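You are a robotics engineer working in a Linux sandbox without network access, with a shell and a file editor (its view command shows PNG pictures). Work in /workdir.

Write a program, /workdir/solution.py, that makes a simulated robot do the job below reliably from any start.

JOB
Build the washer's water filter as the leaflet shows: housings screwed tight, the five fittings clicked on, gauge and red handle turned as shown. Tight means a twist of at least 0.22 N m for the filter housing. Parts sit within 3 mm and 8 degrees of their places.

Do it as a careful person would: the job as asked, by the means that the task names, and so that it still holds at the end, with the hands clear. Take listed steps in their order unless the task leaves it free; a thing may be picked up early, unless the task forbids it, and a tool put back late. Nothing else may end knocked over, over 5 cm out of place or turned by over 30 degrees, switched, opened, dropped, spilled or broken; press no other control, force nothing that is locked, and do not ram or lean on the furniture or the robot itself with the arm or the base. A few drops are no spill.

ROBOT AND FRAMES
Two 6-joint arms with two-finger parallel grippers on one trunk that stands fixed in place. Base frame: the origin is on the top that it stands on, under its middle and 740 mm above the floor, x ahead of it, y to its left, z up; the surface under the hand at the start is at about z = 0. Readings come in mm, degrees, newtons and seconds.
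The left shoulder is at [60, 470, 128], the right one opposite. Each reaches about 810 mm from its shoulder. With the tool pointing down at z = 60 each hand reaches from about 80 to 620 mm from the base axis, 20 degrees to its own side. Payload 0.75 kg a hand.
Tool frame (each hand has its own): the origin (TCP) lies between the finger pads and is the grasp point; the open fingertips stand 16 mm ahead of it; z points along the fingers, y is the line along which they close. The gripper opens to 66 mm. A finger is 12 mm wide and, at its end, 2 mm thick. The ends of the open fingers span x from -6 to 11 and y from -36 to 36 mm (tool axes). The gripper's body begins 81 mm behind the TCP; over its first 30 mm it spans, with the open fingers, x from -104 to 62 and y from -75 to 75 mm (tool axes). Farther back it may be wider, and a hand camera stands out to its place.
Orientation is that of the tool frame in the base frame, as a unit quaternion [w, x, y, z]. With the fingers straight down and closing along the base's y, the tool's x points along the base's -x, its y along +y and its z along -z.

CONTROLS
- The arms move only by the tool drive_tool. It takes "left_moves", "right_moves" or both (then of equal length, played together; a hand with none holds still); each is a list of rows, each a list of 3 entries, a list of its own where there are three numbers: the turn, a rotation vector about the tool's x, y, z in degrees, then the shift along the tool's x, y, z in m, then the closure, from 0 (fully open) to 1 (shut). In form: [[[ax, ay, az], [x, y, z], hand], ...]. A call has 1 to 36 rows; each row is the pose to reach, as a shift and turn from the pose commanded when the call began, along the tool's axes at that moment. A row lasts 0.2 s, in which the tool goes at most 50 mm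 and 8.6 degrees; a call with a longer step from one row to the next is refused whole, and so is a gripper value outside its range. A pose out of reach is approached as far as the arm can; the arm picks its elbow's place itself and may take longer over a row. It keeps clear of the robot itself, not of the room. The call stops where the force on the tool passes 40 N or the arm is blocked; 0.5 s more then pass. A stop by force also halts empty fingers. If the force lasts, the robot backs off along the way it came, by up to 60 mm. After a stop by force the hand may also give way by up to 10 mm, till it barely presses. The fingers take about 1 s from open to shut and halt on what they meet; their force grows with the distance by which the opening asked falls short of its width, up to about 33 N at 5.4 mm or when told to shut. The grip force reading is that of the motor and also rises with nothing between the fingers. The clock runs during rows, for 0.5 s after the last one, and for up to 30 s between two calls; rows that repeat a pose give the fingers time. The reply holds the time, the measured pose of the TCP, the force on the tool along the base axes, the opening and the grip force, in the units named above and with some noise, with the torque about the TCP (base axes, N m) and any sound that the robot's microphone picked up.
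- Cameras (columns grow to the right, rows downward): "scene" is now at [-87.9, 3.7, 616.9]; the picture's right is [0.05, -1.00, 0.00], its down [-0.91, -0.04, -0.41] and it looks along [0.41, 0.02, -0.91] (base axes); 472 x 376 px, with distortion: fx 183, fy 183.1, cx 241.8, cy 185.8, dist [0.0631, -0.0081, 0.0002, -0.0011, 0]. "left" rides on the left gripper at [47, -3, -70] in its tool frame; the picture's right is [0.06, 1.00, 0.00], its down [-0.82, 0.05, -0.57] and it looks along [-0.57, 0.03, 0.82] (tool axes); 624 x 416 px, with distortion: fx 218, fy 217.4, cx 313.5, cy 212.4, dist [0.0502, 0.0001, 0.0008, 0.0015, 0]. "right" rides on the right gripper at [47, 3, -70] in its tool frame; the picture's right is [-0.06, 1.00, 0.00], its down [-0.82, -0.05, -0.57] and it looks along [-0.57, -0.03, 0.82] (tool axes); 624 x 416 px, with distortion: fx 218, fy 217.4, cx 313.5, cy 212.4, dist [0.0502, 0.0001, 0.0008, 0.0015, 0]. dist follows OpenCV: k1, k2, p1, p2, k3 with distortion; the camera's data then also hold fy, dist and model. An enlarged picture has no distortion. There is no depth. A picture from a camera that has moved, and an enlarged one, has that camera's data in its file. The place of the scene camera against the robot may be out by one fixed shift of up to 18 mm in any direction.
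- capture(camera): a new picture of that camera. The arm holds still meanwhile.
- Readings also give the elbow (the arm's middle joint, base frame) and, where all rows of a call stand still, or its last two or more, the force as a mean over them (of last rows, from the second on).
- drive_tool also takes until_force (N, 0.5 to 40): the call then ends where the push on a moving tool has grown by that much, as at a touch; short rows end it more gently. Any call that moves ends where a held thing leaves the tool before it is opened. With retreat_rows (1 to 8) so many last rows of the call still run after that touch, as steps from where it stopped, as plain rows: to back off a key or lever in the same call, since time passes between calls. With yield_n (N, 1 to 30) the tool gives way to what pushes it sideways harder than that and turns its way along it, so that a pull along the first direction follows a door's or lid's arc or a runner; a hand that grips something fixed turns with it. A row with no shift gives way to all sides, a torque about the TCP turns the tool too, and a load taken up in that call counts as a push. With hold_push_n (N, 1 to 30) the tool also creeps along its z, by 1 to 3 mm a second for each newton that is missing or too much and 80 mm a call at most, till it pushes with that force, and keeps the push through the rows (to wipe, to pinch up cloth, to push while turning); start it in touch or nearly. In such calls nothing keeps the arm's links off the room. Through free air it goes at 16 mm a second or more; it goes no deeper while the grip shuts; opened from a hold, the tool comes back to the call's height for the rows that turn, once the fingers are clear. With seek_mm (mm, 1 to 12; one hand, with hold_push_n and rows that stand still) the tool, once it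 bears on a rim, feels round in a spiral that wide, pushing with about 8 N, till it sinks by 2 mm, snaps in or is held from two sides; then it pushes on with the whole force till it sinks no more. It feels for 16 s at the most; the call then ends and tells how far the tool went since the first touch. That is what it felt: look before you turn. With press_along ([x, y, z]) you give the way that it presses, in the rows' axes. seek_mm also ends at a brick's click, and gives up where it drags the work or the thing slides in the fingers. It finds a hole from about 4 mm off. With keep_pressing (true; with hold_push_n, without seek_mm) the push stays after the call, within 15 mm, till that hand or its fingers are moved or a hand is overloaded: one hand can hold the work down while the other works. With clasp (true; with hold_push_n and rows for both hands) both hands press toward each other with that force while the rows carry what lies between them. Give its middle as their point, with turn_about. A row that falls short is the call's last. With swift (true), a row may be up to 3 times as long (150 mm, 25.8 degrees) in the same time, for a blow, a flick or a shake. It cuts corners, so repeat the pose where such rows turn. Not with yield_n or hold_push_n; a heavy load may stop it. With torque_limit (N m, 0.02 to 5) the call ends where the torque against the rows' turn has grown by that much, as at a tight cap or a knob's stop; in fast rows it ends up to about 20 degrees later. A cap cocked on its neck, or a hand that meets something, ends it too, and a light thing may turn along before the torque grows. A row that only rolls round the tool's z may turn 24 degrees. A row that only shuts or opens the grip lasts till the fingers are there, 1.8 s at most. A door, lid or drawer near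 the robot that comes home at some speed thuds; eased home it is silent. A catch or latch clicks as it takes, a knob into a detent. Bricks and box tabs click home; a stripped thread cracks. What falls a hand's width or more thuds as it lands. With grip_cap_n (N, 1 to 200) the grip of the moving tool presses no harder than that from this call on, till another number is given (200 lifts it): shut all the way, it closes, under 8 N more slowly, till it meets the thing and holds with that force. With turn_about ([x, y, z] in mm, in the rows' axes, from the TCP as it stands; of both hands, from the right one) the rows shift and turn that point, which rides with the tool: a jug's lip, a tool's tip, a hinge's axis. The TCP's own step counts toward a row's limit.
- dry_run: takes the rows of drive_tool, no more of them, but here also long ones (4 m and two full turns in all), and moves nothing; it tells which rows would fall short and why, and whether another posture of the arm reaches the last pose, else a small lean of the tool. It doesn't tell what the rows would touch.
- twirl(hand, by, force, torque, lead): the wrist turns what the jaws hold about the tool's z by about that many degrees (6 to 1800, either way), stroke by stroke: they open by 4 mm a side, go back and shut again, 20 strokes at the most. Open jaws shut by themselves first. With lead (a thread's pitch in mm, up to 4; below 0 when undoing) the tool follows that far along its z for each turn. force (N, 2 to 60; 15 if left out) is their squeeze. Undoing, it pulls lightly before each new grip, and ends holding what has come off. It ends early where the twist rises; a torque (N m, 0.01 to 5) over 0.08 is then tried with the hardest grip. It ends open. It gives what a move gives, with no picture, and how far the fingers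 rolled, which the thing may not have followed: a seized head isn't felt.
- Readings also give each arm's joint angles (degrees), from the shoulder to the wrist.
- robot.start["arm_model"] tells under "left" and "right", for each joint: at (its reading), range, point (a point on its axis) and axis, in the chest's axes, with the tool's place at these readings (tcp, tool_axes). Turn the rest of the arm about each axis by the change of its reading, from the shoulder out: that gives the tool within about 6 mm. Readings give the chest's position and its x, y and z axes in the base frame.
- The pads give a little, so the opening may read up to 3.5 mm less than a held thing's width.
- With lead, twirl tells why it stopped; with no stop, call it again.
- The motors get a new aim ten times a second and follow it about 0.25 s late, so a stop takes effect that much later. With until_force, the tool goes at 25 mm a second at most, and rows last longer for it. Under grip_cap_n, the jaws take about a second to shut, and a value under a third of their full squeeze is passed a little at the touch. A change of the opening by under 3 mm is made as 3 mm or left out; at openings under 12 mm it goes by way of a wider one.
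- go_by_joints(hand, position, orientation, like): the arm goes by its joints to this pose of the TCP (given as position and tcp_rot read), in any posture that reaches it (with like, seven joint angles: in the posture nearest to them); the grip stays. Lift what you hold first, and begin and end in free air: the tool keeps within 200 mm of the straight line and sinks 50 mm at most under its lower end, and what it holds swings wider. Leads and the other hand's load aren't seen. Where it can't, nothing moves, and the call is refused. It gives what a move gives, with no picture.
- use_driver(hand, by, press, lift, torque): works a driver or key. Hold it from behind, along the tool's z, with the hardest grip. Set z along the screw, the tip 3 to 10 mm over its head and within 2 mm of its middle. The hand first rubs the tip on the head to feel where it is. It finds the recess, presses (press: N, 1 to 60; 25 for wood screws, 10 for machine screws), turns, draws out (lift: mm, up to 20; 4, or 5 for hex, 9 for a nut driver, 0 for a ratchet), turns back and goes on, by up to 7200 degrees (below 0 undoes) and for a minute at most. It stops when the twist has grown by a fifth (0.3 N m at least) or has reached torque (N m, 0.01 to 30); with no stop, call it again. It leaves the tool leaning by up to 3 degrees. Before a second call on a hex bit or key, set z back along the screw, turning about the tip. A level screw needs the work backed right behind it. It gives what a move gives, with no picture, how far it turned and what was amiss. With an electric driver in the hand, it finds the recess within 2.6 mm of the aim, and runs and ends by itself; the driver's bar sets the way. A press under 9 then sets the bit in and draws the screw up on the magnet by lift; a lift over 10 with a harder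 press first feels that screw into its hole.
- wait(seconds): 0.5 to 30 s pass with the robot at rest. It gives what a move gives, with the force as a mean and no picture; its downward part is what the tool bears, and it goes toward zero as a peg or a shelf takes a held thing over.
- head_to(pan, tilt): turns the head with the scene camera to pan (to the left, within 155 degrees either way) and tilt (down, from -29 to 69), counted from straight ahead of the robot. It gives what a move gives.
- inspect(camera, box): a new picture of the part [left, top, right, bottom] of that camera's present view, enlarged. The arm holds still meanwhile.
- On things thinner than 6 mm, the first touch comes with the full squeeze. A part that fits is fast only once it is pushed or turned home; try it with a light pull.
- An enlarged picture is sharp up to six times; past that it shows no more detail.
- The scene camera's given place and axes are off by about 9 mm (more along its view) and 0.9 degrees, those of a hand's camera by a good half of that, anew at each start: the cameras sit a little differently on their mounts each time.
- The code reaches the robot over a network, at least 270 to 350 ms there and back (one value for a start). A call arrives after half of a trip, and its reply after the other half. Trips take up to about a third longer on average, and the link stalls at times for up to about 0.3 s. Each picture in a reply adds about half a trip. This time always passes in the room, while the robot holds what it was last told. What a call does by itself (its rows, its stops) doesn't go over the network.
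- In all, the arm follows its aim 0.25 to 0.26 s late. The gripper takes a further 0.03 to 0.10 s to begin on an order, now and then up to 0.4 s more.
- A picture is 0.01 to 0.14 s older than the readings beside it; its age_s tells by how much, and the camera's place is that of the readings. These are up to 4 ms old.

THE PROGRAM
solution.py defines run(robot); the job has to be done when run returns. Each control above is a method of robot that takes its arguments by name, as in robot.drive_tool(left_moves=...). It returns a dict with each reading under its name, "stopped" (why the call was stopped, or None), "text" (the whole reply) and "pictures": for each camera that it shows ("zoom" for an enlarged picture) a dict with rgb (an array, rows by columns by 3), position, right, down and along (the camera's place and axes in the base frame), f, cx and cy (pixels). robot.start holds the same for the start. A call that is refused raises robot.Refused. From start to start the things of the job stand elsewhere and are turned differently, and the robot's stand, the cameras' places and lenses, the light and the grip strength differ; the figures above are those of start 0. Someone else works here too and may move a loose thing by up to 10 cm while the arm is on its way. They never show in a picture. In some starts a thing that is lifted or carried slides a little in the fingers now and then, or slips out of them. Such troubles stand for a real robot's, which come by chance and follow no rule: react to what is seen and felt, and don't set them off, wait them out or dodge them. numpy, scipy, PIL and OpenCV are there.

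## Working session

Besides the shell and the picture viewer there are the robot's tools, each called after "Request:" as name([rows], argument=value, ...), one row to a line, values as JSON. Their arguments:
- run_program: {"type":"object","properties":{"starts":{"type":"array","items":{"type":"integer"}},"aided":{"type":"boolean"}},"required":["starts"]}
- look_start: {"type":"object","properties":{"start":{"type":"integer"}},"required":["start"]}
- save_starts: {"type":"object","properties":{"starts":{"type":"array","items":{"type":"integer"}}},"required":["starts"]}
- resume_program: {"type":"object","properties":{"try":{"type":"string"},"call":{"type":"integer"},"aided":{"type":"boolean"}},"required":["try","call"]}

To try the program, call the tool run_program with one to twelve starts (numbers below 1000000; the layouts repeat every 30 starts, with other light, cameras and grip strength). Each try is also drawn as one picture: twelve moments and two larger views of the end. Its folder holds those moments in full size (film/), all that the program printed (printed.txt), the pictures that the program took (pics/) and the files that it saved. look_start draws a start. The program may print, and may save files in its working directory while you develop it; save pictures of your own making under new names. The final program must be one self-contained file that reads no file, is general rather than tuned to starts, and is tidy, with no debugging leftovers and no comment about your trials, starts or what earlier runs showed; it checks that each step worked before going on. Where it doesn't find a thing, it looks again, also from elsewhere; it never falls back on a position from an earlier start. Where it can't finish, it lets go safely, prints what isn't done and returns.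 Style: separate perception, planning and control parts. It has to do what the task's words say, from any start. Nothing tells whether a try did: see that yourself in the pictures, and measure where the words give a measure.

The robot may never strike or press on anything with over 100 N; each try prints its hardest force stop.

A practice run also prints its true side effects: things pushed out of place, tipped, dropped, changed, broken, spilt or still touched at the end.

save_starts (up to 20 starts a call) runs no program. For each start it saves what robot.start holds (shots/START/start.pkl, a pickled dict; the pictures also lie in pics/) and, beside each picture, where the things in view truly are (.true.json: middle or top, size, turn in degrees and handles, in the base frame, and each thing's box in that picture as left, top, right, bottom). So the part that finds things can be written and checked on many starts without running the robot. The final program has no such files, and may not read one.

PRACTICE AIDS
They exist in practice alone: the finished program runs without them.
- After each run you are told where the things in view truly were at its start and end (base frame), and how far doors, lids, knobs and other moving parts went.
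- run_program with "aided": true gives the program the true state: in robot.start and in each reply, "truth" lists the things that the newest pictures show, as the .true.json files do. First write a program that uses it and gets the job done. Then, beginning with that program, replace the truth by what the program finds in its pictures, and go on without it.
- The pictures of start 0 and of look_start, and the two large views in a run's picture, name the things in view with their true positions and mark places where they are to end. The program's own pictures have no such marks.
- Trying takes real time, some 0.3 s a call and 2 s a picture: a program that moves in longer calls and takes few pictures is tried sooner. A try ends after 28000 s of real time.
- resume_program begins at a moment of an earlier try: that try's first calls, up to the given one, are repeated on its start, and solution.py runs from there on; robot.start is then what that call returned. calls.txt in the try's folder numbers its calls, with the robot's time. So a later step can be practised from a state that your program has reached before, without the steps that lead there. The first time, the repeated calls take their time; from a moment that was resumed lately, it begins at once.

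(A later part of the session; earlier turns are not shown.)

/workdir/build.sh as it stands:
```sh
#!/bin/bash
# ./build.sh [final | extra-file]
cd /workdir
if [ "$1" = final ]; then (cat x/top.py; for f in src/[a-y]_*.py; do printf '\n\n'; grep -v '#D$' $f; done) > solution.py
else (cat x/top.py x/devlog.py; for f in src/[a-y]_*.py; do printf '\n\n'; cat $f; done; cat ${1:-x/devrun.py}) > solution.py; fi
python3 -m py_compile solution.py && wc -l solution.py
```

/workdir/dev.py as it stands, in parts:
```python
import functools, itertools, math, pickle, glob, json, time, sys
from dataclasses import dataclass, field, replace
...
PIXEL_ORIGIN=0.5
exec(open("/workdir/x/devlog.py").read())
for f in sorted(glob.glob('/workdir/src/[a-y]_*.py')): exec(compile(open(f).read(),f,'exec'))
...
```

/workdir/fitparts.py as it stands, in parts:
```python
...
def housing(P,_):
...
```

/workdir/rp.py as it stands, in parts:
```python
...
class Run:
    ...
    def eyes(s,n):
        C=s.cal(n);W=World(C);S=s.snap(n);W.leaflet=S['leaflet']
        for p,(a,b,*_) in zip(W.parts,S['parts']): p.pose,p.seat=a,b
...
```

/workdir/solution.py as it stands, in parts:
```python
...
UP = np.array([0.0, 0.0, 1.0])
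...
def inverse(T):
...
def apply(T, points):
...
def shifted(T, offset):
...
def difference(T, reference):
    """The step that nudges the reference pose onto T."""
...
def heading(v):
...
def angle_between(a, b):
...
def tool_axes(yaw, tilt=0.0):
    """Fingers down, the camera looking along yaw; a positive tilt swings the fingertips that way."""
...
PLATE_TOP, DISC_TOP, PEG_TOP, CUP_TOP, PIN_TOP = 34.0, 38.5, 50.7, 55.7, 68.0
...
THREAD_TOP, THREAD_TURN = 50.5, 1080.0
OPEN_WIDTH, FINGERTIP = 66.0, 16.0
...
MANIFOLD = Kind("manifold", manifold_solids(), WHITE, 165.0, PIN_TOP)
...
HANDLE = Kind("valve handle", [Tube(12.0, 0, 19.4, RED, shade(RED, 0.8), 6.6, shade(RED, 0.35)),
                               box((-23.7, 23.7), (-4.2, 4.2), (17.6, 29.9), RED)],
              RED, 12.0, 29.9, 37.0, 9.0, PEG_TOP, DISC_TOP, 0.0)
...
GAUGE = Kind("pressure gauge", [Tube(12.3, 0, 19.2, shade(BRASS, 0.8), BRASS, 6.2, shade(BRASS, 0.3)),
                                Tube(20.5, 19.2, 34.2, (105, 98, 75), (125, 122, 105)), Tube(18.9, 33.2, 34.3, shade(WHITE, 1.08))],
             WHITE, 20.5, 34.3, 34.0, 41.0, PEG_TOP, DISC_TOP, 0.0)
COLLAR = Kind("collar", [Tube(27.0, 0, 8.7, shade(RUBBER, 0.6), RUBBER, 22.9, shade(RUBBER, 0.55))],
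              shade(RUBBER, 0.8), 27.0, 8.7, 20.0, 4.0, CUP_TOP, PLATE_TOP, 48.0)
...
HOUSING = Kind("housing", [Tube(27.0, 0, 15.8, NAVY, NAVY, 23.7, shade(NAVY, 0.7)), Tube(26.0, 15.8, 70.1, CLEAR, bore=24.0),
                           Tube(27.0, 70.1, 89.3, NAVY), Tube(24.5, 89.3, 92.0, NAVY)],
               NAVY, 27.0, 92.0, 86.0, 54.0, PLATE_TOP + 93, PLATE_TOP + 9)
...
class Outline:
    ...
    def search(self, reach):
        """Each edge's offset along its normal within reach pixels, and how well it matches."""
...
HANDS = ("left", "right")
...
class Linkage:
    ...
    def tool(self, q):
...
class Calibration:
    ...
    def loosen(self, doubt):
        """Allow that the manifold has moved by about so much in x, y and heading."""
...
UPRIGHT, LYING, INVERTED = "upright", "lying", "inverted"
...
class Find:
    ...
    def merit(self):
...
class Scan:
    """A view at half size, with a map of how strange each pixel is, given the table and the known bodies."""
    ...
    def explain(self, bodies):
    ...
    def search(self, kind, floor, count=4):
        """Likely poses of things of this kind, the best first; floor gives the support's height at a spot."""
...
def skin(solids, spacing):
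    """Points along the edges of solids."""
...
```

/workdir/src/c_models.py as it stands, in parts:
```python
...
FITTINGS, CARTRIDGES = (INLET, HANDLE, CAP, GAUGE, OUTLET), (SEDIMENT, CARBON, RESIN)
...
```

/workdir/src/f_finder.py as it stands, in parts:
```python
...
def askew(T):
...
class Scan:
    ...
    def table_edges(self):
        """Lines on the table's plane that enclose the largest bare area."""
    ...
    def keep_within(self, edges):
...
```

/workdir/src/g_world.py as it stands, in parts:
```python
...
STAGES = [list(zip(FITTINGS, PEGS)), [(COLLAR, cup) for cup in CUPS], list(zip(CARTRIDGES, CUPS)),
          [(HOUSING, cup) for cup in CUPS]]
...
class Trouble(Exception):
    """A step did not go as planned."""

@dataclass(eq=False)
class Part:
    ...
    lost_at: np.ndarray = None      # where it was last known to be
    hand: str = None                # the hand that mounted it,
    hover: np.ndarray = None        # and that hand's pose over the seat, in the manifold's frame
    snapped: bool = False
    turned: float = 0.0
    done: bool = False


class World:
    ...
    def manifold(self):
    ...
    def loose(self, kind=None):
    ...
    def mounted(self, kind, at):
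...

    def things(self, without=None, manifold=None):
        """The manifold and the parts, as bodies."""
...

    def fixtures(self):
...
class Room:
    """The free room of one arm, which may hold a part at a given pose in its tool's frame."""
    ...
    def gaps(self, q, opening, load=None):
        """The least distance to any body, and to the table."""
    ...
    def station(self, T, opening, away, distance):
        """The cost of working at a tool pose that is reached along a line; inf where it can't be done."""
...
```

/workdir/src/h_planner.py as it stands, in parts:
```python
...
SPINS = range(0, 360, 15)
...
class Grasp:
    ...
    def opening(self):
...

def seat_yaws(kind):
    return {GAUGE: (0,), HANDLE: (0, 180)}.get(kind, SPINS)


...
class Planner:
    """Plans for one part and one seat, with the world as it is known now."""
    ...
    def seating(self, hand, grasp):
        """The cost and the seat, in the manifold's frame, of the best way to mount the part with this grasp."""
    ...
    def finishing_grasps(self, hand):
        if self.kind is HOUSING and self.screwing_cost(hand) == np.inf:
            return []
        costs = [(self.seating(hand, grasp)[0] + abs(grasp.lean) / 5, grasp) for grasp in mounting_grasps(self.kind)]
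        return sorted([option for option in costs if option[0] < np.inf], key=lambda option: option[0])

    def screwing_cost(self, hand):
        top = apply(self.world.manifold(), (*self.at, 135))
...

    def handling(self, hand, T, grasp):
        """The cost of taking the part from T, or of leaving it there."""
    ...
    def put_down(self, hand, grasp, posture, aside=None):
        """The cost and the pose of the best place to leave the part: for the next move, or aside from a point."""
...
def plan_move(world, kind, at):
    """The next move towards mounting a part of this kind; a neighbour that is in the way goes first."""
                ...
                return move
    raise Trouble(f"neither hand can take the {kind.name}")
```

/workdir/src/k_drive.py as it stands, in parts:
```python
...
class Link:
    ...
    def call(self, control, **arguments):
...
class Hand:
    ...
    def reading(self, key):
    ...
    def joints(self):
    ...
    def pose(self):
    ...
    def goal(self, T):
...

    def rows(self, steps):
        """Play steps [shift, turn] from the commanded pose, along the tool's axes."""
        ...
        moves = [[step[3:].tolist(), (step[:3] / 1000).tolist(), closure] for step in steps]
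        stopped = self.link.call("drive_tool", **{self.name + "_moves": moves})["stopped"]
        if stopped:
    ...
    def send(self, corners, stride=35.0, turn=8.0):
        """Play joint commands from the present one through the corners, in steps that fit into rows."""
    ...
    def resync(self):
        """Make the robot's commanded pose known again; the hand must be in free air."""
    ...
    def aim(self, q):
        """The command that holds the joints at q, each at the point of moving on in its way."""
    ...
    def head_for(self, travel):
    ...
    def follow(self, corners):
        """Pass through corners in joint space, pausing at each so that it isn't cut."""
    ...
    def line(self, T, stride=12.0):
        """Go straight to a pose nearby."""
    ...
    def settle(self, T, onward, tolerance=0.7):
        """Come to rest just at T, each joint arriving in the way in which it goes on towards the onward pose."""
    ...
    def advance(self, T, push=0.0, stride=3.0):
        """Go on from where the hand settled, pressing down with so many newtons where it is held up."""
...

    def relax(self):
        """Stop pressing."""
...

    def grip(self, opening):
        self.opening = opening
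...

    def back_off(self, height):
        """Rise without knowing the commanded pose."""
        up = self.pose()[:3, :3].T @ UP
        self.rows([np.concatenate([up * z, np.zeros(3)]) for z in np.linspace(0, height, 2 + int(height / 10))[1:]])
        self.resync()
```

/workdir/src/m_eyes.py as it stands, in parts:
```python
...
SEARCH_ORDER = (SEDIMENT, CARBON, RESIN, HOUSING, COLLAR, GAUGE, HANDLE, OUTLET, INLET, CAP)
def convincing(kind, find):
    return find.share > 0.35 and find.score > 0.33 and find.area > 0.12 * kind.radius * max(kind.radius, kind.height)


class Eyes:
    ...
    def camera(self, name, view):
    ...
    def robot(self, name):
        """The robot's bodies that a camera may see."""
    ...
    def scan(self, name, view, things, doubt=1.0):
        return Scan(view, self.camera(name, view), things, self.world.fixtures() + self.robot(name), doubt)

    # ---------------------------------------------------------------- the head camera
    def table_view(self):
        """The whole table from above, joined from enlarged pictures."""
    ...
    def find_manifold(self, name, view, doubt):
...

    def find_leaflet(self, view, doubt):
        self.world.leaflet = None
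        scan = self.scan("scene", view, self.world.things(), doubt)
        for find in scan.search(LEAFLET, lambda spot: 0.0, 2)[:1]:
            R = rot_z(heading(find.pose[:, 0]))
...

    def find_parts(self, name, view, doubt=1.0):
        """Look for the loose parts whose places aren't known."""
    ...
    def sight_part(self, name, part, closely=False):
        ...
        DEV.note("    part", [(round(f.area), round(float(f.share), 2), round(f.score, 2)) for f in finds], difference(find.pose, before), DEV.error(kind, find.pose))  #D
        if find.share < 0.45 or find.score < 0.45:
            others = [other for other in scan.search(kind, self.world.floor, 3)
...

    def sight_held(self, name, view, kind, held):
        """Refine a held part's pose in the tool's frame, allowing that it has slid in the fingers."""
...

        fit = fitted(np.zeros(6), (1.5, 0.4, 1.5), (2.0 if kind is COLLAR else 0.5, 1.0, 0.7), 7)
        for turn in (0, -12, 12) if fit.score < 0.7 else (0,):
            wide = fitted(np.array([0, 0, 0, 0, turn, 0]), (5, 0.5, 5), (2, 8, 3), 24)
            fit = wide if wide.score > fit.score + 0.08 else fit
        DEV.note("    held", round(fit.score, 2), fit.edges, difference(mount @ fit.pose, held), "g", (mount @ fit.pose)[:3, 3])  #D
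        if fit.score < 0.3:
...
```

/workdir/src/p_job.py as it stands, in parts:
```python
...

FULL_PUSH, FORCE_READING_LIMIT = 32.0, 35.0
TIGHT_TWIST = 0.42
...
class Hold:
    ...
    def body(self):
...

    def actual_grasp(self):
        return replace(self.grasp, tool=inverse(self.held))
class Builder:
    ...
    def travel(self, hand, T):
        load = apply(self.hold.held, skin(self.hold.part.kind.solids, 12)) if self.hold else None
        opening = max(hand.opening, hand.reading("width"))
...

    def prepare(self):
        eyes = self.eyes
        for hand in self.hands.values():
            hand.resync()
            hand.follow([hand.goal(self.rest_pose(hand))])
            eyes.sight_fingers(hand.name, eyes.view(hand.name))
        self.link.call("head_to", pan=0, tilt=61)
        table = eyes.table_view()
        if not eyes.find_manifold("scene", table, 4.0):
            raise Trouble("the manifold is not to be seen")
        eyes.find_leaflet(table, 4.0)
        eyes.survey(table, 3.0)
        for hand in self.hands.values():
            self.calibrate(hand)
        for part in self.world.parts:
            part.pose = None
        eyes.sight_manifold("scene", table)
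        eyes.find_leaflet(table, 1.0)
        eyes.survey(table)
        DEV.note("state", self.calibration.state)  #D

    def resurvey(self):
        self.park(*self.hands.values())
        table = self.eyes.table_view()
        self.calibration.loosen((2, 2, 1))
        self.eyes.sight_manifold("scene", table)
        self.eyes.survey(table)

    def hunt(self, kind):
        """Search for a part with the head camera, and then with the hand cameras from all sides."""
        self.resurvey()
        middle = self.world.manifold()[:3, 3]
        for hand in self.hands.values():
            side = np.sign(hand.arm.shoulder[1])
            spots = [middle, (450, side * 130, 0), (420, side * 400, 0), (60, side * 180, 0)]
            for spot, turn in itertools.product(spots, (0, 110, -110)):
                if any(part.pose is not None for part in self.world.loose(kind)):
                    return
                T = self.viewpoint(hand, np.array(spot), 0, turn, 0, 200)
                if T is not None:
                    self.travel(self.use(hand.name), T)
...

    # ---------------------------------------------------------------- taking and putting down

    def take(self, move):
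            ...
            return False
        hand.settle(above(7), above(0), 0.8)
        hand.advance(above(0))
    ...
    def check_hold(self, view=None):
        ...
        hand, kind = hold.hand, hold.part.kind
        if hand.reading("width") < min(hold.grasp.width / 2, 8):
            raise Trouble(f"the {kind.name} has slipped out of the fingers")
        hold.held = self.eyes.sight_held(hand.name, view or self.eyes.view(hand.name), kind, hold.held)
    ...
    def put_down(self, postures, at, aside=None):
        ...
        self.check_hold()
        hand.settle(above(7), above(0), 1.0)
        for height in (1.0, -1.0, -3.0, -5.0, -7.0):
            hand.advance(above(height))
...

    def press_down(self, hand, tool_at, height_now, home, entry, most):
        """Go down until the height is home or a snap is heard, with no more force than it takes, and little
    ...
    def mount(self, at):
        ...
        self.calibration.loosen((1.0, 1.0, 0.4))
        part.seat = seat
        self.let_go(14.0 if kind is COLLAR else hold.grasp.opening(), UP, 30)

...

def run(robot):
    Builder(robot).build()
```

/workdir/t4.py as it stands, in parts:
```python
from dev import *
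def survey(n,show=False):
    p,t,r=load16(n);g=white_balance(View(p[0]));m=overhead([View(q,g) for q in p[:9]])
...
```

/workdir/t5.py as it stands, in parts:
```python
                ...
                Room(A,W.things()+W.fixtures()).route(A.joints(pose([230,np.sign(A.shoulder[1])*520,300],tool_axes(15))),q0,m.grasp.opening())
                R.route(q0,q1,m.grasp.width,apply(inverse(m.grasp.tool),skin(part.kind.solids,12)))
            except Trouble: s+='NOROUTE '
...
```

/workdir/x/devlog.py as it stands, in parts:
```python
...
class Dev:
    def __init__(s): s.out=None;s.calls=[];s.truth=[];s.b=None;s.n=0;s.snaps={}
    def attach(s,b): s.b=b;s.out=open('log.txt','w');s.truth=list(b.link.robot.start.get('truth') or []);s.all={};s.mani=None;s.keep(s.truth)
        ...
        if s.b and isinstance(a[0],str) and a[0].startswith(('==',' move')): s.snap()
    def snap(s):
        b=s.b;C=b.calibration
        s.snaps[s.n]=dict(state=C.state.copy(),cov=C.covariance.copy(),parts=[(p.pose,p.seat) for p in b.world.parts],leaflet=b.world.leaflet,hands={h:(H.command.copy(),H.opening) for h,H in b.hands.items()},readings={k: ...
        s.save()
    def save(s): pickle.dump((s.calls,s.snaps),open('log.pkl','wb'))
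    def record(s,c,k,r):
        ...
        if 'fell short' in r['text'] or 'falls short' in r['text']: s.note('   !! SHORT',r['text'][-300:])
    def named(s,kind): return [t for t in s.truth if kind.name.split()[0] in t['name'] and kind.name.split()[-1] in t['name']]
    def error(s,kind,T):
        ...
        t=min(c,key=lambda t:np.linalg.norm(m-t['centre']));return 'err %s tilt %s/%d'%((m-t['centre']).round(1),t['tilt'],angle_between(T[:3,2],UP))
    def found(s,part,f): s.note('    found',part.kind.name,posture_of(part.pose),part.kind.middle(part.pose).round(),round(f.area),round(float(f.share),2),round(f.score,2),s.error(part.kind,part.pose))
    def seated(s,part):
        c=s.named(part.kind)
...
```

```bash
cd /workdir; python3 - <<'E'
def sub(f,a,b):
    s=open('src/'+f).read(); assert s.count(a)==1,(f,a,s.count(a)); open('src/'+f,'w').write(s.replace(a,b))
def cut(f,a,b,new):
    s=open('src/'+f).read(); i=s.index(a); j=s.index(b,i) if b else len(s); open('src/'+f,'w').write(s[:i]+new+s[j:])
sub('m_eyes.py','''        return Scan(view, self.camera(name, view), things, self.world.fixtures() + self.robot(name), doubt)
''','''        scan = Scan(view, self.camera(name, view), things, self.world.fixtures() + self.robot(name), doubt)
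        if self.world.table is not None:
            scan.keep_within(self.world.table)
        return scan
''')
sub('m_eyes.py','''    def find_leaflet(self, view, doubt):
        self.world.leaflet = None
        scan = self.scan("scene", view, self.world.things(), doubt)
''','''    def find_furniture(self, view, doubt):
        """Find the leaflet's board and the table's edges."""
        self.world.leaflet = self.world.table = None
        scan = self.scan("scene", view, self.world.things(), doubt)
        self.world.table = scan.table_edges()
''')
cut('m_eyes.py','    def find_parts(','    def survey(','''    def find_parts(self, name, view, doubt=1.0, leaning=False):
        """Look for the loose parts whose places aren't known."""
        scan = self.scan(name, view, self.world.things(), doubt)
        for kind in SEARCH_ORDER:
            for part in self.world.loose(kind):
                finds = [] if part.pose is not None else scan.search(kind, self.world.floor, leaning=leaning)
                finds = [find for find in finds if convincing(kind, find)]
                if finds:
                    part.pose = self.with_dial(kind, scan, finds[0].pose)
                    scan.explain([(kind.solids, part.pose)])
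                    DEV.found(part, finds[0])  #D

''')
sub('m_eyes.py','''    return find.share > 0.35 and find.score > 0.33 and find.area > 0.12 * kind.radius * max(kind.radius, kind.height)
''','''    large = find.area > 0.12 * kind.radius * max(kind.radius, kind.height)
    return large and find.share > 0.33 and find.score > (0.5 if askew(find.pose) else 0.4)
''')
cut('m_eyes.py','        if find.share < 0.45 or find.score < 0.45:','    def sight_held(','''        if find.share < 0.15 or find.score < 0.4 or find.share + find.score < 0.85:
            others = [other for leaning in (False, True) for other in scan.search(kind, self.world.floor, leaning=leaning)
                      if np.linalg.norm(kind.middle(other.pose) - kind.middle(before)) < 150 and convincing(kind, other)]
            find = max(others + [find], key=lambda find: find.merit() * (0.85 if askew(find.pose) else 1.0))
            DEV.note("    searched", round(find.area), round(float(find.share), 2), round(find.score, 2), difference(find.pose, before), DEV.error(kind, find.pose))  #D
        if find.share < 0.15 or find.score < 0.3 or find.share + find.score < 0.7:
            part.pose, part.lost_at = None, kind.middle(before)
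            raise Trouble(f"the {kind.name} is not where it was")
        part.pose = self.with_dial(kind, scan, find.pose)
        change = difference(part.pose, before)
        return np.linalg.norm(change[:3]) < 12 and np.linalg.norm(change[3:]) < 12

''')
sub('m_eyes.py','''        fit = fitted(np.zeros(6), (1.5, 0.4, 1.5), (2.0 if kind is COLLAR else 0.5, 1.0, 0.7), 7)
        for turn in (0, -12, 12) if fit.score < 0.7 else (0,):
            wide = fitted(np.array([0, 0, 0, 0, turn, 0]), (5, 0.5, 5), (2, 8, 3), 24)
            fit = wide if wide.score > fit.score + 0.08 else fit
''','''        fit = fitted(np.zeros(6), (1.2, 0.4, 1.2), (2.0, 1.0, 0.7) if kind is COLLAR else (0.3, 0.5, 0.5), 7)
        for turn in (0, -12, 12) if fit.score < 0.6 else (0,):
            wide = fitted(np.array([0, 0, 0, 0, turn, 0]), (5, 0.5, 5), (2 if kind is COLLAR else 0.3, 8, 1), 24)
            fit = wide if wide.score > fit.score + 0.12 and wide.edges > 1.15 * fit.edges else fit
''')
cut('p_job.py','FULL_PUSH, FORCE','@dataclass','''TIGHT_TWIST = 0.4       # N m beyond the wrist's friction, as the motors tell it


''')
cut('p_job.py','    def prepare(self):','    # ---------------------------------------------------------------- taking','''    def prepare(self):
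        eyes = self.eyes
        for hand in self.hands.values():
            hand.resync()
            hand.follow([hand.goal(self.rest_pose(hand))])
            eyes.sight_fingers(hand.name, eyes.view(hand.name))
        for pan, tilt in ((0, 61), (15, 69), (-15, 50)):
            self.link.call("head_to", pan=pan, tilt=tilt)
            table = eyes.table_view()
            if eyes.find_manifold("scene", table, 4.0):
                break
        else:
            raise Trouble("the manifold is not to be seen")
        eyes.find_furniture(table, 4.0)
        eyes.survey(table, 3.0)
        for hand in self.hands.values():
            self.calibrate(hand)
        for part in self.world.parts:
            part.pose = None
        eyes.sight_manifold("scene", table)
        eyes.find_furniture(table, 1.0)
        eyes.survey(table)
        DEV.note("state", self.calibration.state)  #D

    def resurvey(self):
        self.park(*self.hands.values())
        table = self.eyes.table_view()
        self.calibration.loosen((2, 2, 1))
        self.eyes.sight_manifold("scene", table)
        self.eyes.survey(table)

    def hunt(self, kind):
        """Search for a part with the hand cameras from all sides, first where it was lost."""
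        middle = self.world.manifold()[:3, 3]
        spots = [part.lost_at * [1, 1, 0] for part in self.world.loose(kind) if part.lost_at is not None] + [middle]
        spots += [np.array([x, side * y, 0]) for side in (-1, 1) for x, y in ((450, 130), (420, 420), (60, 180))]
        for spot, (turn, leaning) in itertools.product(spots, ((0, False), (110, False), (-110, False), (30, True))):
            if any(part.pose is not None for part in self.world.loose(kind)):
                return
            hand = self.use("left" if spot[1] > 0 else "right")
            T = self.viewpoint(hand, spot, 0, turn, 0, 200)
            if T is not None:
                hand.opening = OPEN_WIDTH
                self.travel(hand, T)
                self.eyes.find_parts(hand.name, self.eyes.view(hand.name), leaning=leaning)

''')
sub('p_job.py','''        hand.settle(above(7), above(0), 0.8)''','''        hand.settle(above(7), above(0), 1.5)''')
sub('p_job.py','''        hand.settle(above(7), above(0), 1.0)
        for height in (1.0, -1.0, -3.0, -5.0, -7.0):''','''        hand.settle(above(7), above(0), 2.5)
        for height in (0.5, -1.5, -3.5, -5.5, -7.5):''')
cut('p_job.py','    def press_down(','def run(robot)','''    def press_down(self, hand, part, tool_at, height_now, end, entry, most):
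        """Go down to the end, a fitting till it snaps, with no more force than it takes and with little before
        the entry is passed. Gives the height reached."""
        heard, push, height = len(self.link.sounds), 0.0, height_now()
        end -= 3.0 if part.kind in FITTINGS else 0.5
        for _ in range(40):
            hand.advance(tool_at(max(height - 3.5, end - 0.5)), push)
            before, height = height, height_now()
            DEV.status(hand, f"    push {push} height {height:.1f} off {(hand.pose() - tool_at(height))[:2, 3]}")  #D
            if "snap" in " ".join(self.link.sounds[heard:]):
                part.snapped = True
                return end
            stuck = before - height < 1.0
            push += 4.0 * stuck
            strained = np.linalg.norm(hand.reading("wrist_force")) > min(most + 8, 36)
            if height < end or push > (most if height < entry - 2.5 else 5.0) or strained and stuck:
                break
        return height

    def line_up(self, seat, height, offset=(0, 0)):
        """Bring the held part over its seat, by sight; gives the tool's pose for each height, and the present height."""
        hold = self.hold
        hand, kind = hold.hand, hold.part.kind

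        def tool_at(z):
            return M @ pose((*(seat[:2, 3] + offset), z), seat[:3, :3]) @ inverse(hold.held)

        for look in range(4):
            view = self.eyes.view(hand.name)
            M = self.eyes.sight_manifold(hand.name, view, [hold.body()])
            if M is None:
                raise Trouble("the manifold is not where it was")
            self.check_hold(view)
            miss = difference(hold.pose(), tool_at(height) @ hold.held)
            DEV.note("    miss", miss)  #D
            if np.linalg.norm(miss[:2]) > 25 or angle_between(hold.held[:3, 2], inverse(hold.grasp.tool)[:3, 2]) > 20:
                raise Trouble(f"the {kind.name} can't be lined up with its seat")
            if np.linalg.norm(miss[:2]) < 2.5 and miss[2] < 9 and np.linalg.norm(miss[3:]) < 2.5:
                break
            hand.line(tool_at(height + 5))
        hand.settle(tool_at(height), tool_at(height - 15))
        return tool_at, lambda: (inverse(M) @ hold.pose())[2, 3]

    def mount(self, at):
        """Set the held part on its seat and push it as far as the grip allows."""
        hold = self.hold
        hand, part, kind = hold.hand, hold.part, hold.part.kind
        cost, seat = Planner(self.world, part, at).seating(hand.name, hold.grasp)
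        if cost == np.inf:
            raise Trouble(f"the hand can't reach the seat of the {kind.name}")
        over = self.world.manifold() @ shifted(seat, UP * (kind.entry - kind.home + (14 if kind is HOUSING else 22)))
        self.travel(hand, over @ inverse(hold.held))
        entry, end = kind.entry, kind.home
        if kind is HOUSING:
            tool_at, _ = self.line_up(seat, kind.entry + 6)
            hand.line(tool_at(CUP_TOP + 10))
            entry, end = CUP_TOP, THREAD_TOP
        for offset in ((0, 0), (0, 0), (1, 0), (-1, 0), (0, 1), (0, -1)):
            tool_at, height_now = self.line_up(seat, entry + 4, offset)
            if kind is COLLAR:
                hand.advance(tool_at(entry - 3.5))
                DEV.status(hand, f"    collar height {height_now():.1f} off {(hand.pose() - tool_at(height_now()))[:2, 3]}")  #D
                break
            if self.press_down(hand, part, tool_at, height_now, end, entry, 5.0 if kind is HOUSING else 24.0) < entry - 2.5:
                break
            hand.line(tool_at(entry + 9))
        else:
            raise Trouble(f"the {kind.name} does not go onto its seat")
        part.seat, part.hand = seat, hand.name
        part.hover = shifted(inverse(self.world.manifold()) @ hand.pose(), UP * 32)
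        self.calibration.loosen(NUDGE)
        self.let_go(14.0 if kind is COLLAR else hold.grasp.opening(), UP, 32)

    def press_home(self, hand, part, rise):
        """Press on the top of a mounted part with the fingertips."""
        kind, M = part.kind, self.world.manifold()
        axes = tool_axes(heading(hand.pose()[:3, 1]) - 90)

        def tool_at(z):
            return pose(apply(M, (*part.seat[:2, 3], z + kind.height)) - axes @ (3.6, 0, FINGERTIP), axes)

        start = max(kind.entry - kind.height if kind is COLLAR else 0, kind.home + max(rise, 0)) + 5
        hand.line(tool_at(start + 12))
        hand.grip(kind.press)
        hand.settle(tool_at(start), tool_at(start - 15))
        self.calibration.loosen(NUDGE)
        self.press_down(hand, part, tool_at, lambda: start + (hand.pose() - tool_at(start))[2, 3], kind.home, np.inf,
                        12.0 if kind is COLLAR else 36.0)
        hand.relax()
        hand.line(tool_at(start + 18))
        hand.grip(OPEN_WIDTH)

    def finish(self, part):
        """See that a mounted part is home, and help it there."""
        hand, kind = self.use(part.hand), part.kind
        over = self.world.manifold() @ part.hover
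        if np.linalg.norm((hand.pose() - over)[:3, 3]) > 15:
            hand.opening = OPEN_WIDTH
            self.travel(hand, over)
        for attempt in range(4):
            offset = self.eyes.sight_seated(hand.name, part)
            if offset is None and not part.snapped:
                part.seat, part.lost_at, part.turned = None, over[:3, 3], 0.0
                raise Trouble(f"the {kind.name} is not on its seat")
            if kind is HOUSING:
                return self.screw(hand, part)
            if part.snapped or kind not in FITTINGS and offset[2] < (2.0 if kind is COLLAR else 1.3):
                return
            self.press_home(hand, part, offset[2])
        raise Trouble(f"the {kind.name} does not go home")

    # ---------------------------------------------------------------- screwing

    def screw(self, hand, part):
        """Turn a housing in strokes until it is tight, and see that it has gone down all the way."""
        for _ in range(14):
            tight = self.stroke(hand, part)
            self.calibration.loosen(NUDGE)
            if tight:
                offset = self.eyes.sight_seated(hand.name, part)
                if offset is None or offset[2] < 2.5:
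                    return
                raise Trouble("the housing has jammed on its thread")
        raise Trouble("the housing does not get tight")

    def stroke(self, hand, part):
        """Grip the housing and roll the wrist as far as there is room, near the thread's end in small steps.
        Gives whether the twist has risen to that of a tight housing."""
        sense, M = hand.arm.sense, self.world.manifold()

        def tool_at(roll, rise=0.0):
            mouth = np.interp(part.turned, (0, THREAD_TURN), (THREAD_TOP, HOUSING.home))
            q = hand.arm.joints(pose(apply(M, (*part.seat[:2, 3], mouth + 79 + rise)), tool_axes(0)))
            return hand.arm.tool([*q[:5], sense * roll])

        room = Room(hand.arm, self.world.things(without=part) + self.world.fixtures())
        roll, last = longest_run(range(-155, 156, 10), lambda roll: min(room.gaps(hand.arm.joints(tool_at(roll)), OPEN_WIDTH)) > 3)
        if last - roll < 40:
            raise Trouble("there is no room to turn the housing")
        hand.opening = OPEN_WIDTH
        self.travel(hand, tool_at(roll, 34))
        M = self.eyes.sight_manifold(hand.name, self.eyes.view(hand.name))
        if M is None:
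            raise Trouble("the manifold is not where it was")
        hand.line(tool_at(roll, 8))
        hand.settle(tool_at(roll, 4), tool_at(roll, -4))
        hand.advance(tool_at(roll))
        if abs(hand.grip(0.0) - HOUSING.width) > 4:
            raise Trouble("the housing is not between the fingers")
        hand.way[5], twist = sense, 0.0
        while roll < last and twist < TIGHT_TWIST:
            remaining = THREAD_TURN - 10 - part.turned
            step = min(last - roll, 1.0 if twist > 0.12 else float(np.clip(remaining, 2.0 if remaining > -50 else 4.0, 80.0)))
            roll, part.turned = roll + step, part.turned + step
            hand.advance(tool_at(roll), 8.0)
            twist = hand.reading("wrist_torque")[2] - ROLL_FRICTION
            DEV.status(hand, f"    turned {part.turned} lag {roll - sense * hand.arm.joints(hand.pose())[5]:.1f} off {(hand.pose() - tool_at(roll))[:3, 3]}")  #D
        hand.relax()
        hand.grip(OPEN_WIDTH)
        hand.line(shifted(hand.pose(), UP * 34))
        return twist >= TIGHT_TWIST

    # ---------------------------------------------------------------- the job

    def clear_hand(self, hand, gently):
        """Leave whatever a hand was doing, with its fingers empty and clear."""
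        hold = self.hold if self.hold and self.hold.hand is hand else None
        if hold and hold.slipped():
            hold.part.lost_at, hold, self.hold = hand.pose()[:3, 3], None, None
        if hold and not gently:
            hand.touch_down()
            hold.part.lost_at, hold, self.hold = hand.pose()[:3, 3], None, None
        if not hold and hand.opening < hand.reading("width") - 1:
            hand.opening = min(OPEN_WIDTH, hand.reading("width") + 16)
            hand.rows([np.zeros(6)])
        if not hand.in_step or hand.pose()[2, 3] < 200:
            hand.back_off(50)
        if hold:
            self.put_down((UPRIGHT, LYING), None, hand.arm.shoulder)

    def recover(self):
        """Get both hands empty and out of the way, and look at the table afresh."""
        for attempt in range(4):
            try:
                for hand in self.hands.values():
                    self.clear_hand(hand, gently=attempt < 2)
                return self.resurvey()
            except Trouble as trouble:
                print(f"While clearing the hands: {trouble}")
                DEV.note("TROUBLE in recover", trouble)  #D

    def install(self, kind, at):
        """Bring a loose part onto its seat, by as many moves as it takes."""
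        for _ in range(12):
            if all(part.pose is None for part in self.world.loose(kind)):
                self.hunt(kind)
            move = plan_move(self.world, kind, at)
            DEV.note(f" move {move.part.kind.name} {move.hand} lean {move.grasp.lean} cost {move.cost:.1f} -> {move.posture}")  #D
            if not self.take(move):
                continue
            if move.posture is None:
                self.mount(at)
                return move.part
            self.put_down([move.posture], at if move.aside is None else None, move.aside)
        raise Trouble(f"the {kind.name} does not get to its seat")

    def complete(self, kind, at):
        """Try a step up to three times; gives whether it is done."""
        for attempt in range(3):
            DEV.note(f"== {kind.name} {at} attempt {attempt}")  #D
            try:
                self.finish(self.world.mounted(kind, at) or self.install(kind, at))
                return True
            except Trouble as trouble:
                print(f"{kind.name}: {trouble}")
                DEV.note("TROUBLE", trouble)  #D
                self.recover()
        return False

    def build(self):
        """Work through the leaflet, leaving open any cup that lacks a part; gives the steps not done."""
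        self.prepare()
        undone = []
        for stage in STAGES:
            blocked = [step for step in stage if any(step[1] == at for _, at in undone)]
            failed = [step for step in stage if step not in blocked and not self.complete(*step)]
            undone += blocked + [step for step in failed if not self.complete(*step)]
        self.park(*self.hands.values())
        return undone


''')
cut('p_job.py','def run(robot)',None,'''def run(robot):
    try:
        undone = Builder(robot).build()
    except Trouble as trouble:
        print(f"The water filter is not finished: {trouble}")
    else:
        print("Not done: " + ", ".join(kind.name for kind, _ in undone) if undone else "The water filter is built.")
''')
sub('p_job.py','''TIGHT_TWIST = 0.4       # N m beyond the wrist's friction, as the motors tell it
''','''TIGHT_TWIST, ROLL_FRICTION = 0.36, 0.07     # N m, as the motors tell them
NUDGE = (1.0, 1.0, 0.4)                     # how far work on the manifold may shift and turn it
''')
sub('p_job.py','''    def actual_grasp(self):''','''    def slipped(self):
        return self.hand.reading("width") < min(self.grasp.width / 2, 8)

    def actual_grasp(self):''')
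sub('p_job.py','''        if hand.reading("width") < min(hold.grasp.width / 2, 8):
            raise Trouble(f"the {kind.name} has slipped''','''        if hold.slipped():
            raise Trouble(f"the {kind.name} has slipped''')
sub('p_job.py','apply(self.hold.held, skin(self.hold.part.kind.solids, 12))','apply(self.hold.held, self.hold.part.kind.skin)')
sub('k_drive.py','''    def back_off(self, height):
        """Rise without knowing the commanded pose."""
        up = self.pose()[:3, :3].T @ UP
        self.rows([np.concatenate([up * z, np.zeros(3)]) for z in np.linspace(0, height, 2 + int(height / 10))[1:]])
        self.resync()
''','''    def vertical(self, height):
        up = self.pose()[:3, :3].T @ UP
        return [np.concatenate([up * z, np.zeros(3)]) for z in np.linspace(0, height, 2 + int(abs(height) / 12))[1:]]

    def back_off(self, height):
        """Rise without knowing the commanded pose."""
        self.rows(self.vertical(height))
        self.resync()

    def touch_down(self):
        """Go straight down until something is touched."""
        self.in_step = False
        with contextlib.suppress(Halted):
            self.rows(self.vertical(-min(self.pose()[2, 3], 400)), until_force=8)
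''')
sub('k_drive.py','def rows(self, steps):','def rows(self, steps, **options):')
sub('k_drive.py','''**{self.name + "_moves": moves})''','''**{self.name + "_moves": moves}, **options)''')
sub('h_planner.py','''def seat_yaws(kind):''','''def longest_run(values, test):
    """The first and the last of the longest unbroken run of values that pass a test."""
    run = max((list(run) for passed, run in itertools.groupby(values, test) if passed), key=len, default=[0])
    return run[0], run[-1]


def seat_yaws(kind):''')
sub('g_world.py','''    done: bool = False
''','')
sub('h_planner.py','''    raise Trouble(f"neither hand can take the {kind.name}")''','''    raise Trouble(f"neither hand can take the {kind.name}" if parts else f"the {kind.name} is not to be found")''')
s=open('x/top.py').read().replace('import functools','import contextlib\nimport functools');open('x/top.py','w').write(s)
s=open('dev.py').read().replace('import functools','import contextlib, functools');open('dev.py','w').write(s)
s=open('x/devlog.py').read()
s=s.replace("parts=[(p.pose,p.seat) for p in b.world.parts],","parts=[(p.pose,p.seat,{k:v for k,v in vars(p).items() if k!='kind'}) for p in b.world.parts],table=b.world.table,")
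s=s.replace("        s.save()\n    def save","        if a_save: s.save()\n    def save").replace("def snap(s):","def snap(s,a_save=False):")
s=s.replace("""        s.n+=1
""","""        s.n+=1;now=time.time();cpu=time.process_time();s.real[c]=s.real.get(c,0)+now-s.t-(cpu-s.cpu);s.real['cpu']=s.real.get('cpu',0)+cpu-s.cpu;s.t,s.cpu=now,cpu
        if r.get('truth') and r.get('pictures') and s.snaps: s.moved(r['truth'])
""").replace("s.snaps={}","s.snaps={};s.real={};s.t=time.time();s.cpu=time.process_time();s.said=set()")
s=s.replace("    def named(","""    def moved(s,truth):
        W=s.b.world;M=W.manifold()
        known=[(p.kind,p.kind.middle(p.pose if p.seat is None else M@p.seat)) for p in W.parts if p.pose is not None or p.seat is not None]+[(MANIFOLD,M[:3,3])]
        if s.b.hold: known.append((s.b.hold.part.kind,s.b.hold.part.kind.middle(s.b.hold.pose())))
        for t in truth:
            d=min([np.linalg.norm((m-t['centre'])[:2]) for k,m in known if k.name.split()[0] in t['name'] and k.name.split()[-1] in t['name']]+[999])
            key=(t['name'],*(np.array(t['centre'])//8))
            if d>22 and 'leaflet' not in t['name'] and key not in s.said: s.said.add(key);s.note('   MOVED',t['name'],t['centre'],'tilt',t['tilt'],'by',round(d))
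    def named(""")
s=s.replace("def found(s,part,f): s.note(","def found(s,part,f):\n        if not s.snaps or part.lost_at is not None or askew(part.pose) or f.score<0.5: s.note(")
open('x/devlog.py','w').write(s)
open('x/devrun.py','w').write('''

def run(robot):
    t0=time.time()
    try: u=Builder(robot).build();DEV.note('END undone',[k.name for k,_ in u]);print('undone',[k.name for k,_ in u])
    except Exception: DEV.note(traceback.format_exc());print(traceback.format_exc()[-700:])
    finally: DEV.note('real s',round(time.time()-t0),{k:round(v) for k,v in DEV.real.items()},time.ctime(t0));DEV.save()
''')
s=open('rp.py').read().replace("W.leaflet=S['leaflet']","W.leaflet=S['leaflet'];W.table=S.get('table')");open('rp.py','w').write(s)
E
./build.sh && python3 -m pyflakes solution.py 2>&1 | head; sed -i 's/skin(part.kind.solids,12)/part.kind.skin/' t5.py; python3 t5.py 1 2; cat t4.py
```

```text
2162 solution.py
python3.13: No module named pyflakes
1 10 s inle:r48/10 l0/3  valv:r-102/8 l-48/9 l0/3  blee:r0/4  pres:r0/3  outl:r48/8 r0/3  coll:l0/5  coll:l0/5  coll:l0/7  sedi:r-20/7 l0/2  carb:r0/2  resi:r0/2  hous:l-65/8 l0/3  hous:l45/9 r0/3  hous:l-65/12 r0/3 
2 9 s inle:r90/8 r55/11 r0/4  valv:r-48/10 r0/3  blee:r0/6  pres:r0/3  outl:r48/8 r0/3  coll:r0/6  coll:l0/6  coll:l0/9 r0/6  sedi:r0/4  carb:r0/2  resi:r0/2  hous:r-65/11 l0/4  hous:l-65/14 r0/4  hous:l65/9 r0/3 
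from dev import *
def survey(n,show=False):
    p,t,r=load16(n);g=white_balance(View(p[0]));m=overhead([View(q,g) for q in p[:9]])
    robot=stand_bodies([(60,470,128),(60,-470,128)])+[rod((60,s*470,128),(-30,s*450,430),60) for s in(1,-1)]
    t0=time.time();S=Scan(m,m.stated,[],robot,4);im=u8(m.rgb).copy();out=[]
    for k in(MANIFOLD,LEAFLET):
        F=S.search(k,lambda s:0,2);f=F[0];tt=[x for x in t if KIND[x['name']] is k][0]
        if k is LEAFLET: foot=S.ground(S.pixel(apply(f.pose,[0,-96,3])),3);f.pose=pose(foot-rot_z(heading(f.pose[:,0]))@[0,-96,3],rot_z(heading(f.pose[:,0])));print(n,'leaflet',round(f.score,2),(truth_pose(t[0])@inverse(out[0])@f.pose)[:3,3]-truth_pose(tt)[:3,3],round(wrap(heading(f.pose[:,0])-tt['yaw']),1))
        if 0:print(n,k.name,[(round(f.area),round(float(f.share),2),round(f.score,2)) for f in F[:3]],(f.pose[:3,3]-truth_pose(tt)[:3,3]),round(wrap(heading(f.pose[:,0])-tt['yaw']),1))
        draw(m,k.solids,inverse(m.stated)@f.pose,im=im);out.append(f.pose)
        S.explain([(k.solids,f.pose)])
    M=truth_pose(t[0]);f=fit_body(m,MANIFOLD.solids,inverse(m.stated)@out[0],spread(3,0.7));cam=M@inverse(f.pose)
    S=Scan(m,cam,[(MANIFOLD.solids,M)],robot+[(LEAFLET.solids,cam@inverse(m.stated)@out[1])])
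    S.keep_to_table()
    for k in(SEDIMENT,CARBON,RESIN,HOUSING,HOUSING,HOUSING,COLLAR,COLLAR,COLLAR,GAUGE,HANDLE,OUTLET,INLET,CAP):
        F=S.search(k,lambda s:0,3)
        if not F: print('   ',k.name,'NONE');continue
        f=F[0];T=min((truth_pose(x) for x in t if KIND[x['name']] is k),key=lambda T:np.linalg.norm(k.middle(T)-k.middle(f.pose)))
        e=k.middle(f.pose)-k.middle(T);a=angle_between(T[:3,2],f.pose[:3,2]);bad=np.linalg.norm(e)>8 or a>10
        rest=[(round(g.area),round(float(g.share),2),round(g.score,2)) for g in F[1:] if np.linalg.norm(k.middle(g.pose)-k.middle(f.pose))>40][:1] if k not in(HOUSING,COLLAR) else ''
        if bad or show or f.share<0.4 or f.score<0.5 or rest and rest[0][0]*rest[0][2]>0.15*f.merit(): print('   ',k.name,'BAD' if bad else '',(round(f.area),round(float(f.share),2),round(f.score,2)),e,round(a),rest)
        if show:
            for g in F[1:]: draw(m,k.solids,inverse(cam)@g.pose,im=im,col=(255,0,0)) if np.linalg.norm(k.middle(g.pose)-k.middle(f.pose))>40 and k not in(HOUSING,COLLAR) else 0
        if 0:
            y=dial_yaw(m,inverse(cam)@f.pose);print('    dial',y if y is None else wrap(y+heading(f.pose[:,0])-heading(T[:,0])))
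        draw(m,k.solids,inverse(cam)@f.pose,im=im);S.explain([(k.solids,f.pose)])
    print('   time',round(time.time()-t0,1))
    sheet([im,np.dstack([u8(cv2.resize(S.strange,None,fx=2,fy=2)*255)]*3)],'v/a.png',1)
for n in sys.argv[1:]: survey(int(n),len(sys.argv)==2)
```

```bash
cd /workdir; cat > ed.py <<'E'
def sub(f,a,b):
    f=f if '/' in f else 'src/'+f
    s=open(f).read(); assert s.count(a)==1,(f,a,s.count(a)); open(f,'w').write(s.replace(a,b))
def cut(f,a,b,new):
    f=f if '/' in f else 'src/'+f
    s=open(f).read(); assert s.count(a)==1,(f,a,s.count(a)); i=s.index(a); j=s.index(b,i) if b else len(s); open(f,'w').write(s[:i]+new+s[j:])
E
cat > lint.py <<'E'
import ast,builtins,symtable,re,sys
src=open('solution.py').read();t=symtable.symtable(src,'s','exec');G={s.get_name() for s in t.get_symbols() if s.is_assigned() or s.is_imported() or s.is_namespace()}
def walk(t):
    for s in t.get_symbols():
        n=s.get_name()
        if s.is_global() and s.is_referenced() and n not in G and not hasattr(builtins,n): print('undefined',n,'in',t.get_name())
        if t.get_type()=='function' and s.is_local() and not s.is_referenced() and not n.startswith(('_','.')) and n not in('self','s') and not any(n in [x.get_name() for x in c.get_symbols() if x.is_free()] for c in t.get_children()): print('unused',n,'in',t.get_name())
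    for c in t.get_children(): walk(c)
walk(t)
tree=ast.parse(src);defs={n.name for n in ast.walk(tree) if isinstance(n,(ast.FunctionDef,ast.ClassDef))}|G
for n in sorted(defs):
    if len(re.findall(r'\b'+n+r'\b',src))<2 and not n.startswith('__') and n!='run': print('never used',n)
print('long lines',[i+1 for i,l in enumerate(src.split('\n')) if len(l)>130 and not l.endswith('#D') and i>60])
E
python3 - <<'E'
from ed import *
sub('g_world.py','''    hand: str = None                # the hand that mounted it,
    hover: np.ndarray = None        # and that hand's pose over the seat, in the manifold's frame
''','')
sub('h_planner.py','''        if self.kind is HOUSING and self.screwing_cost(hand) == np.inf:
            return []
''','''        if self.kind is HOUSING and self.access(hand)[0] == np.inf:
            return []
''')
cut('h_planner.py','    def screwing_cost(','    def handling(','''    def access(self, hand):
        """The cost and the pose of the open hand's best place straight above the mounted part."""
        top = apply(self.world.manifold(), (*self.at, max(self.kind.home + self.kind.height, PIN_TOP + 10)))
        poses = [pose(top, tool_axes(yaw)) for yaw in SPINS]
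        cost, i = min((self.station(hand, T, OPEN_WIDTH, UP, 35), i) for i, T in enumerate(poses))
        return cost, shifted(poses[i], UP * 32)

''')
sub('p_job.py','''        part.seat, part.hand = seat, hand.name
        part.hover = shifted(inverse(self.world.manifold()) @ hand.pose(), UP * 32)
''','''        part.seat = seat
''')
cut('p_job.py','    def finish(self, part):','        for attempt in range(4):\n            offset','''    def hand_over(self, part):
        """The hand that is above a mounted part, or else the best one, brought there."""
        spot = (self.world.manifold() @ part.seat)[:3, 3]
        for hand in self.hands.values():
            if np.linalg.norm((hand.pose()[:3, 3] - spot)[:2]) < 45:
                return hand
        planner = Planner(self.world, part, tuple(part.seat[:2, 3]))
        hand = self.use(min(HANDS, key=lambda name: planner.access(name)[0]))
        hand.opening = OPEN_WIDTH
        self.travel(hand, planner.access(hand.name)[1])
        return hand

    def finish(self, part):
        """See that a mounted part is home, and help it there."""
        hand, kind = self.hand_over(part), part.kind
''')
sub('p_job.py','part.seat, part.lost_at, part.turned = None, over[:3, 3], 0.0','part.seat, part.lost_at, part.turned = None, hand.pose()[:3, 3], 0.0')
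sub('p_job.py','''            hand.advance(tool_at(max(height - 3.5, end - 0.5)), push)
            before, height = height, height_now()
''','''            try:
                hand.advance(tool_at(max(height - 3.5, end - 0.5)), push)
            except Halted:
                if height > entry - 2.5:
                    raise
            before, height = height, min(height, height_now())
''')
sub('p_job.py','''            if height < end or push > (most if height < entry - 2.5 else 5.0) or strained and stuck:
''','''            if height < end or push > (most if height < entry - 2.5 else 5.0) or strained and stuck or not hand.in_step:
''')
sub('p_job.py','''        hand.relax()
        hand.grip(opening)
        hand.line(shifted(hand.pose(), away * distance))
''','''        hand.withdraw(opening, away * distance)
''')
sub('p_job.py','''        hand.relax()
        hand.line(tool_at(start + 18))
''','''        hand.withdraw(kind.press, (tool_at(start + 18) - hand.pose())[:3, 3])
''')
sub('p_job.py','''        hand.relax()
        hand.grip(OPEN_WIDTH)
        hand.line(shifted(hand.pose(), UP * 34))
''','''        hand.withdraw(OPEN_WIDTH, UP * 34)
''')
cut('k_drive.py','    def relax(self):','    def grip(','')
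sub('k_drive.py','''    def vertical(self''','''    def withdraw(self, opening, offset):
        """Stop pressing, set the fingers and move away."""
        if self.in_step:
            self.head_for(np.zeros(6))
            self.send([self.aim(self.joints())])
        if opening != self.opening:
            self.grip(opening)
        if self.in_step:
            self.line(shifted(self.pose(), offset))
        else:
            self.back_off(np.linalg.norm(offset))

    def vertical(self''')
sub('p_job.py','''            hand.opening = min(OPEN_WIDTH, hand.reading("width") + 16)
            hand.rows([np.zeros(6)])
''','''            hand.grip(min(OPEN_WIDTH, hand.reading("width") + 16))
''')
sub('p_job.py','''                self.hunt(kind)
''','''                self.hunt(kind)
            if self.world.adopt(kind, at):
                return self.world.mounted(kind, at)
''')
sub('g_world.py','''    def things(self''','''    def adopt(self, kind, at):
        """Count a part that has dropped neatly onto its seat as mounted, unless its heading matters."""
        for part in self.loose(kind) if kind not in (GAUGE, HANDLE) else ():
            if part.pose is not None and part.pose[2, 2] > 0.9:
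                if np.linalg.norm((inverse(self.manifold()) @ part.pose)[:2, 3] - at) < 6:
                    part.pose, part.seat = None, pose((*at, kind.home))
                    return True
        return False

    def things(self''')
E
./build.sh; python3 lint.py
```

```text
2186 solution.py
unused kind in named
unused eye in outline
unused corners in box
unused z in box
unused spacing in skin
unused spacing in __init__
unused T in jacobian
unused T in jacobian
unused start in __init__
unused middles in seeds
unused kind in loose
unused without in things
unused T in station
unused away in station
unused T in raised
unused spins in mounting_grasps
unused sides in mounting_grasps
unused leans in handling_grasps
unused top in access
unused closure in rows
unused origin in send
unused up in vertical
unused spot in lambda
unused spot in lambda
unused view in sight_fingers
unused doubt in sight_fingers
unused solids in sight_fingers
unused back in sight_held
unused others in sight_seated
unused prior in sight_seated
unused postures in put_down
unused look in line_up
unused attempt in finish
long lines [351, 911, 1146, 1804, 2079]
```

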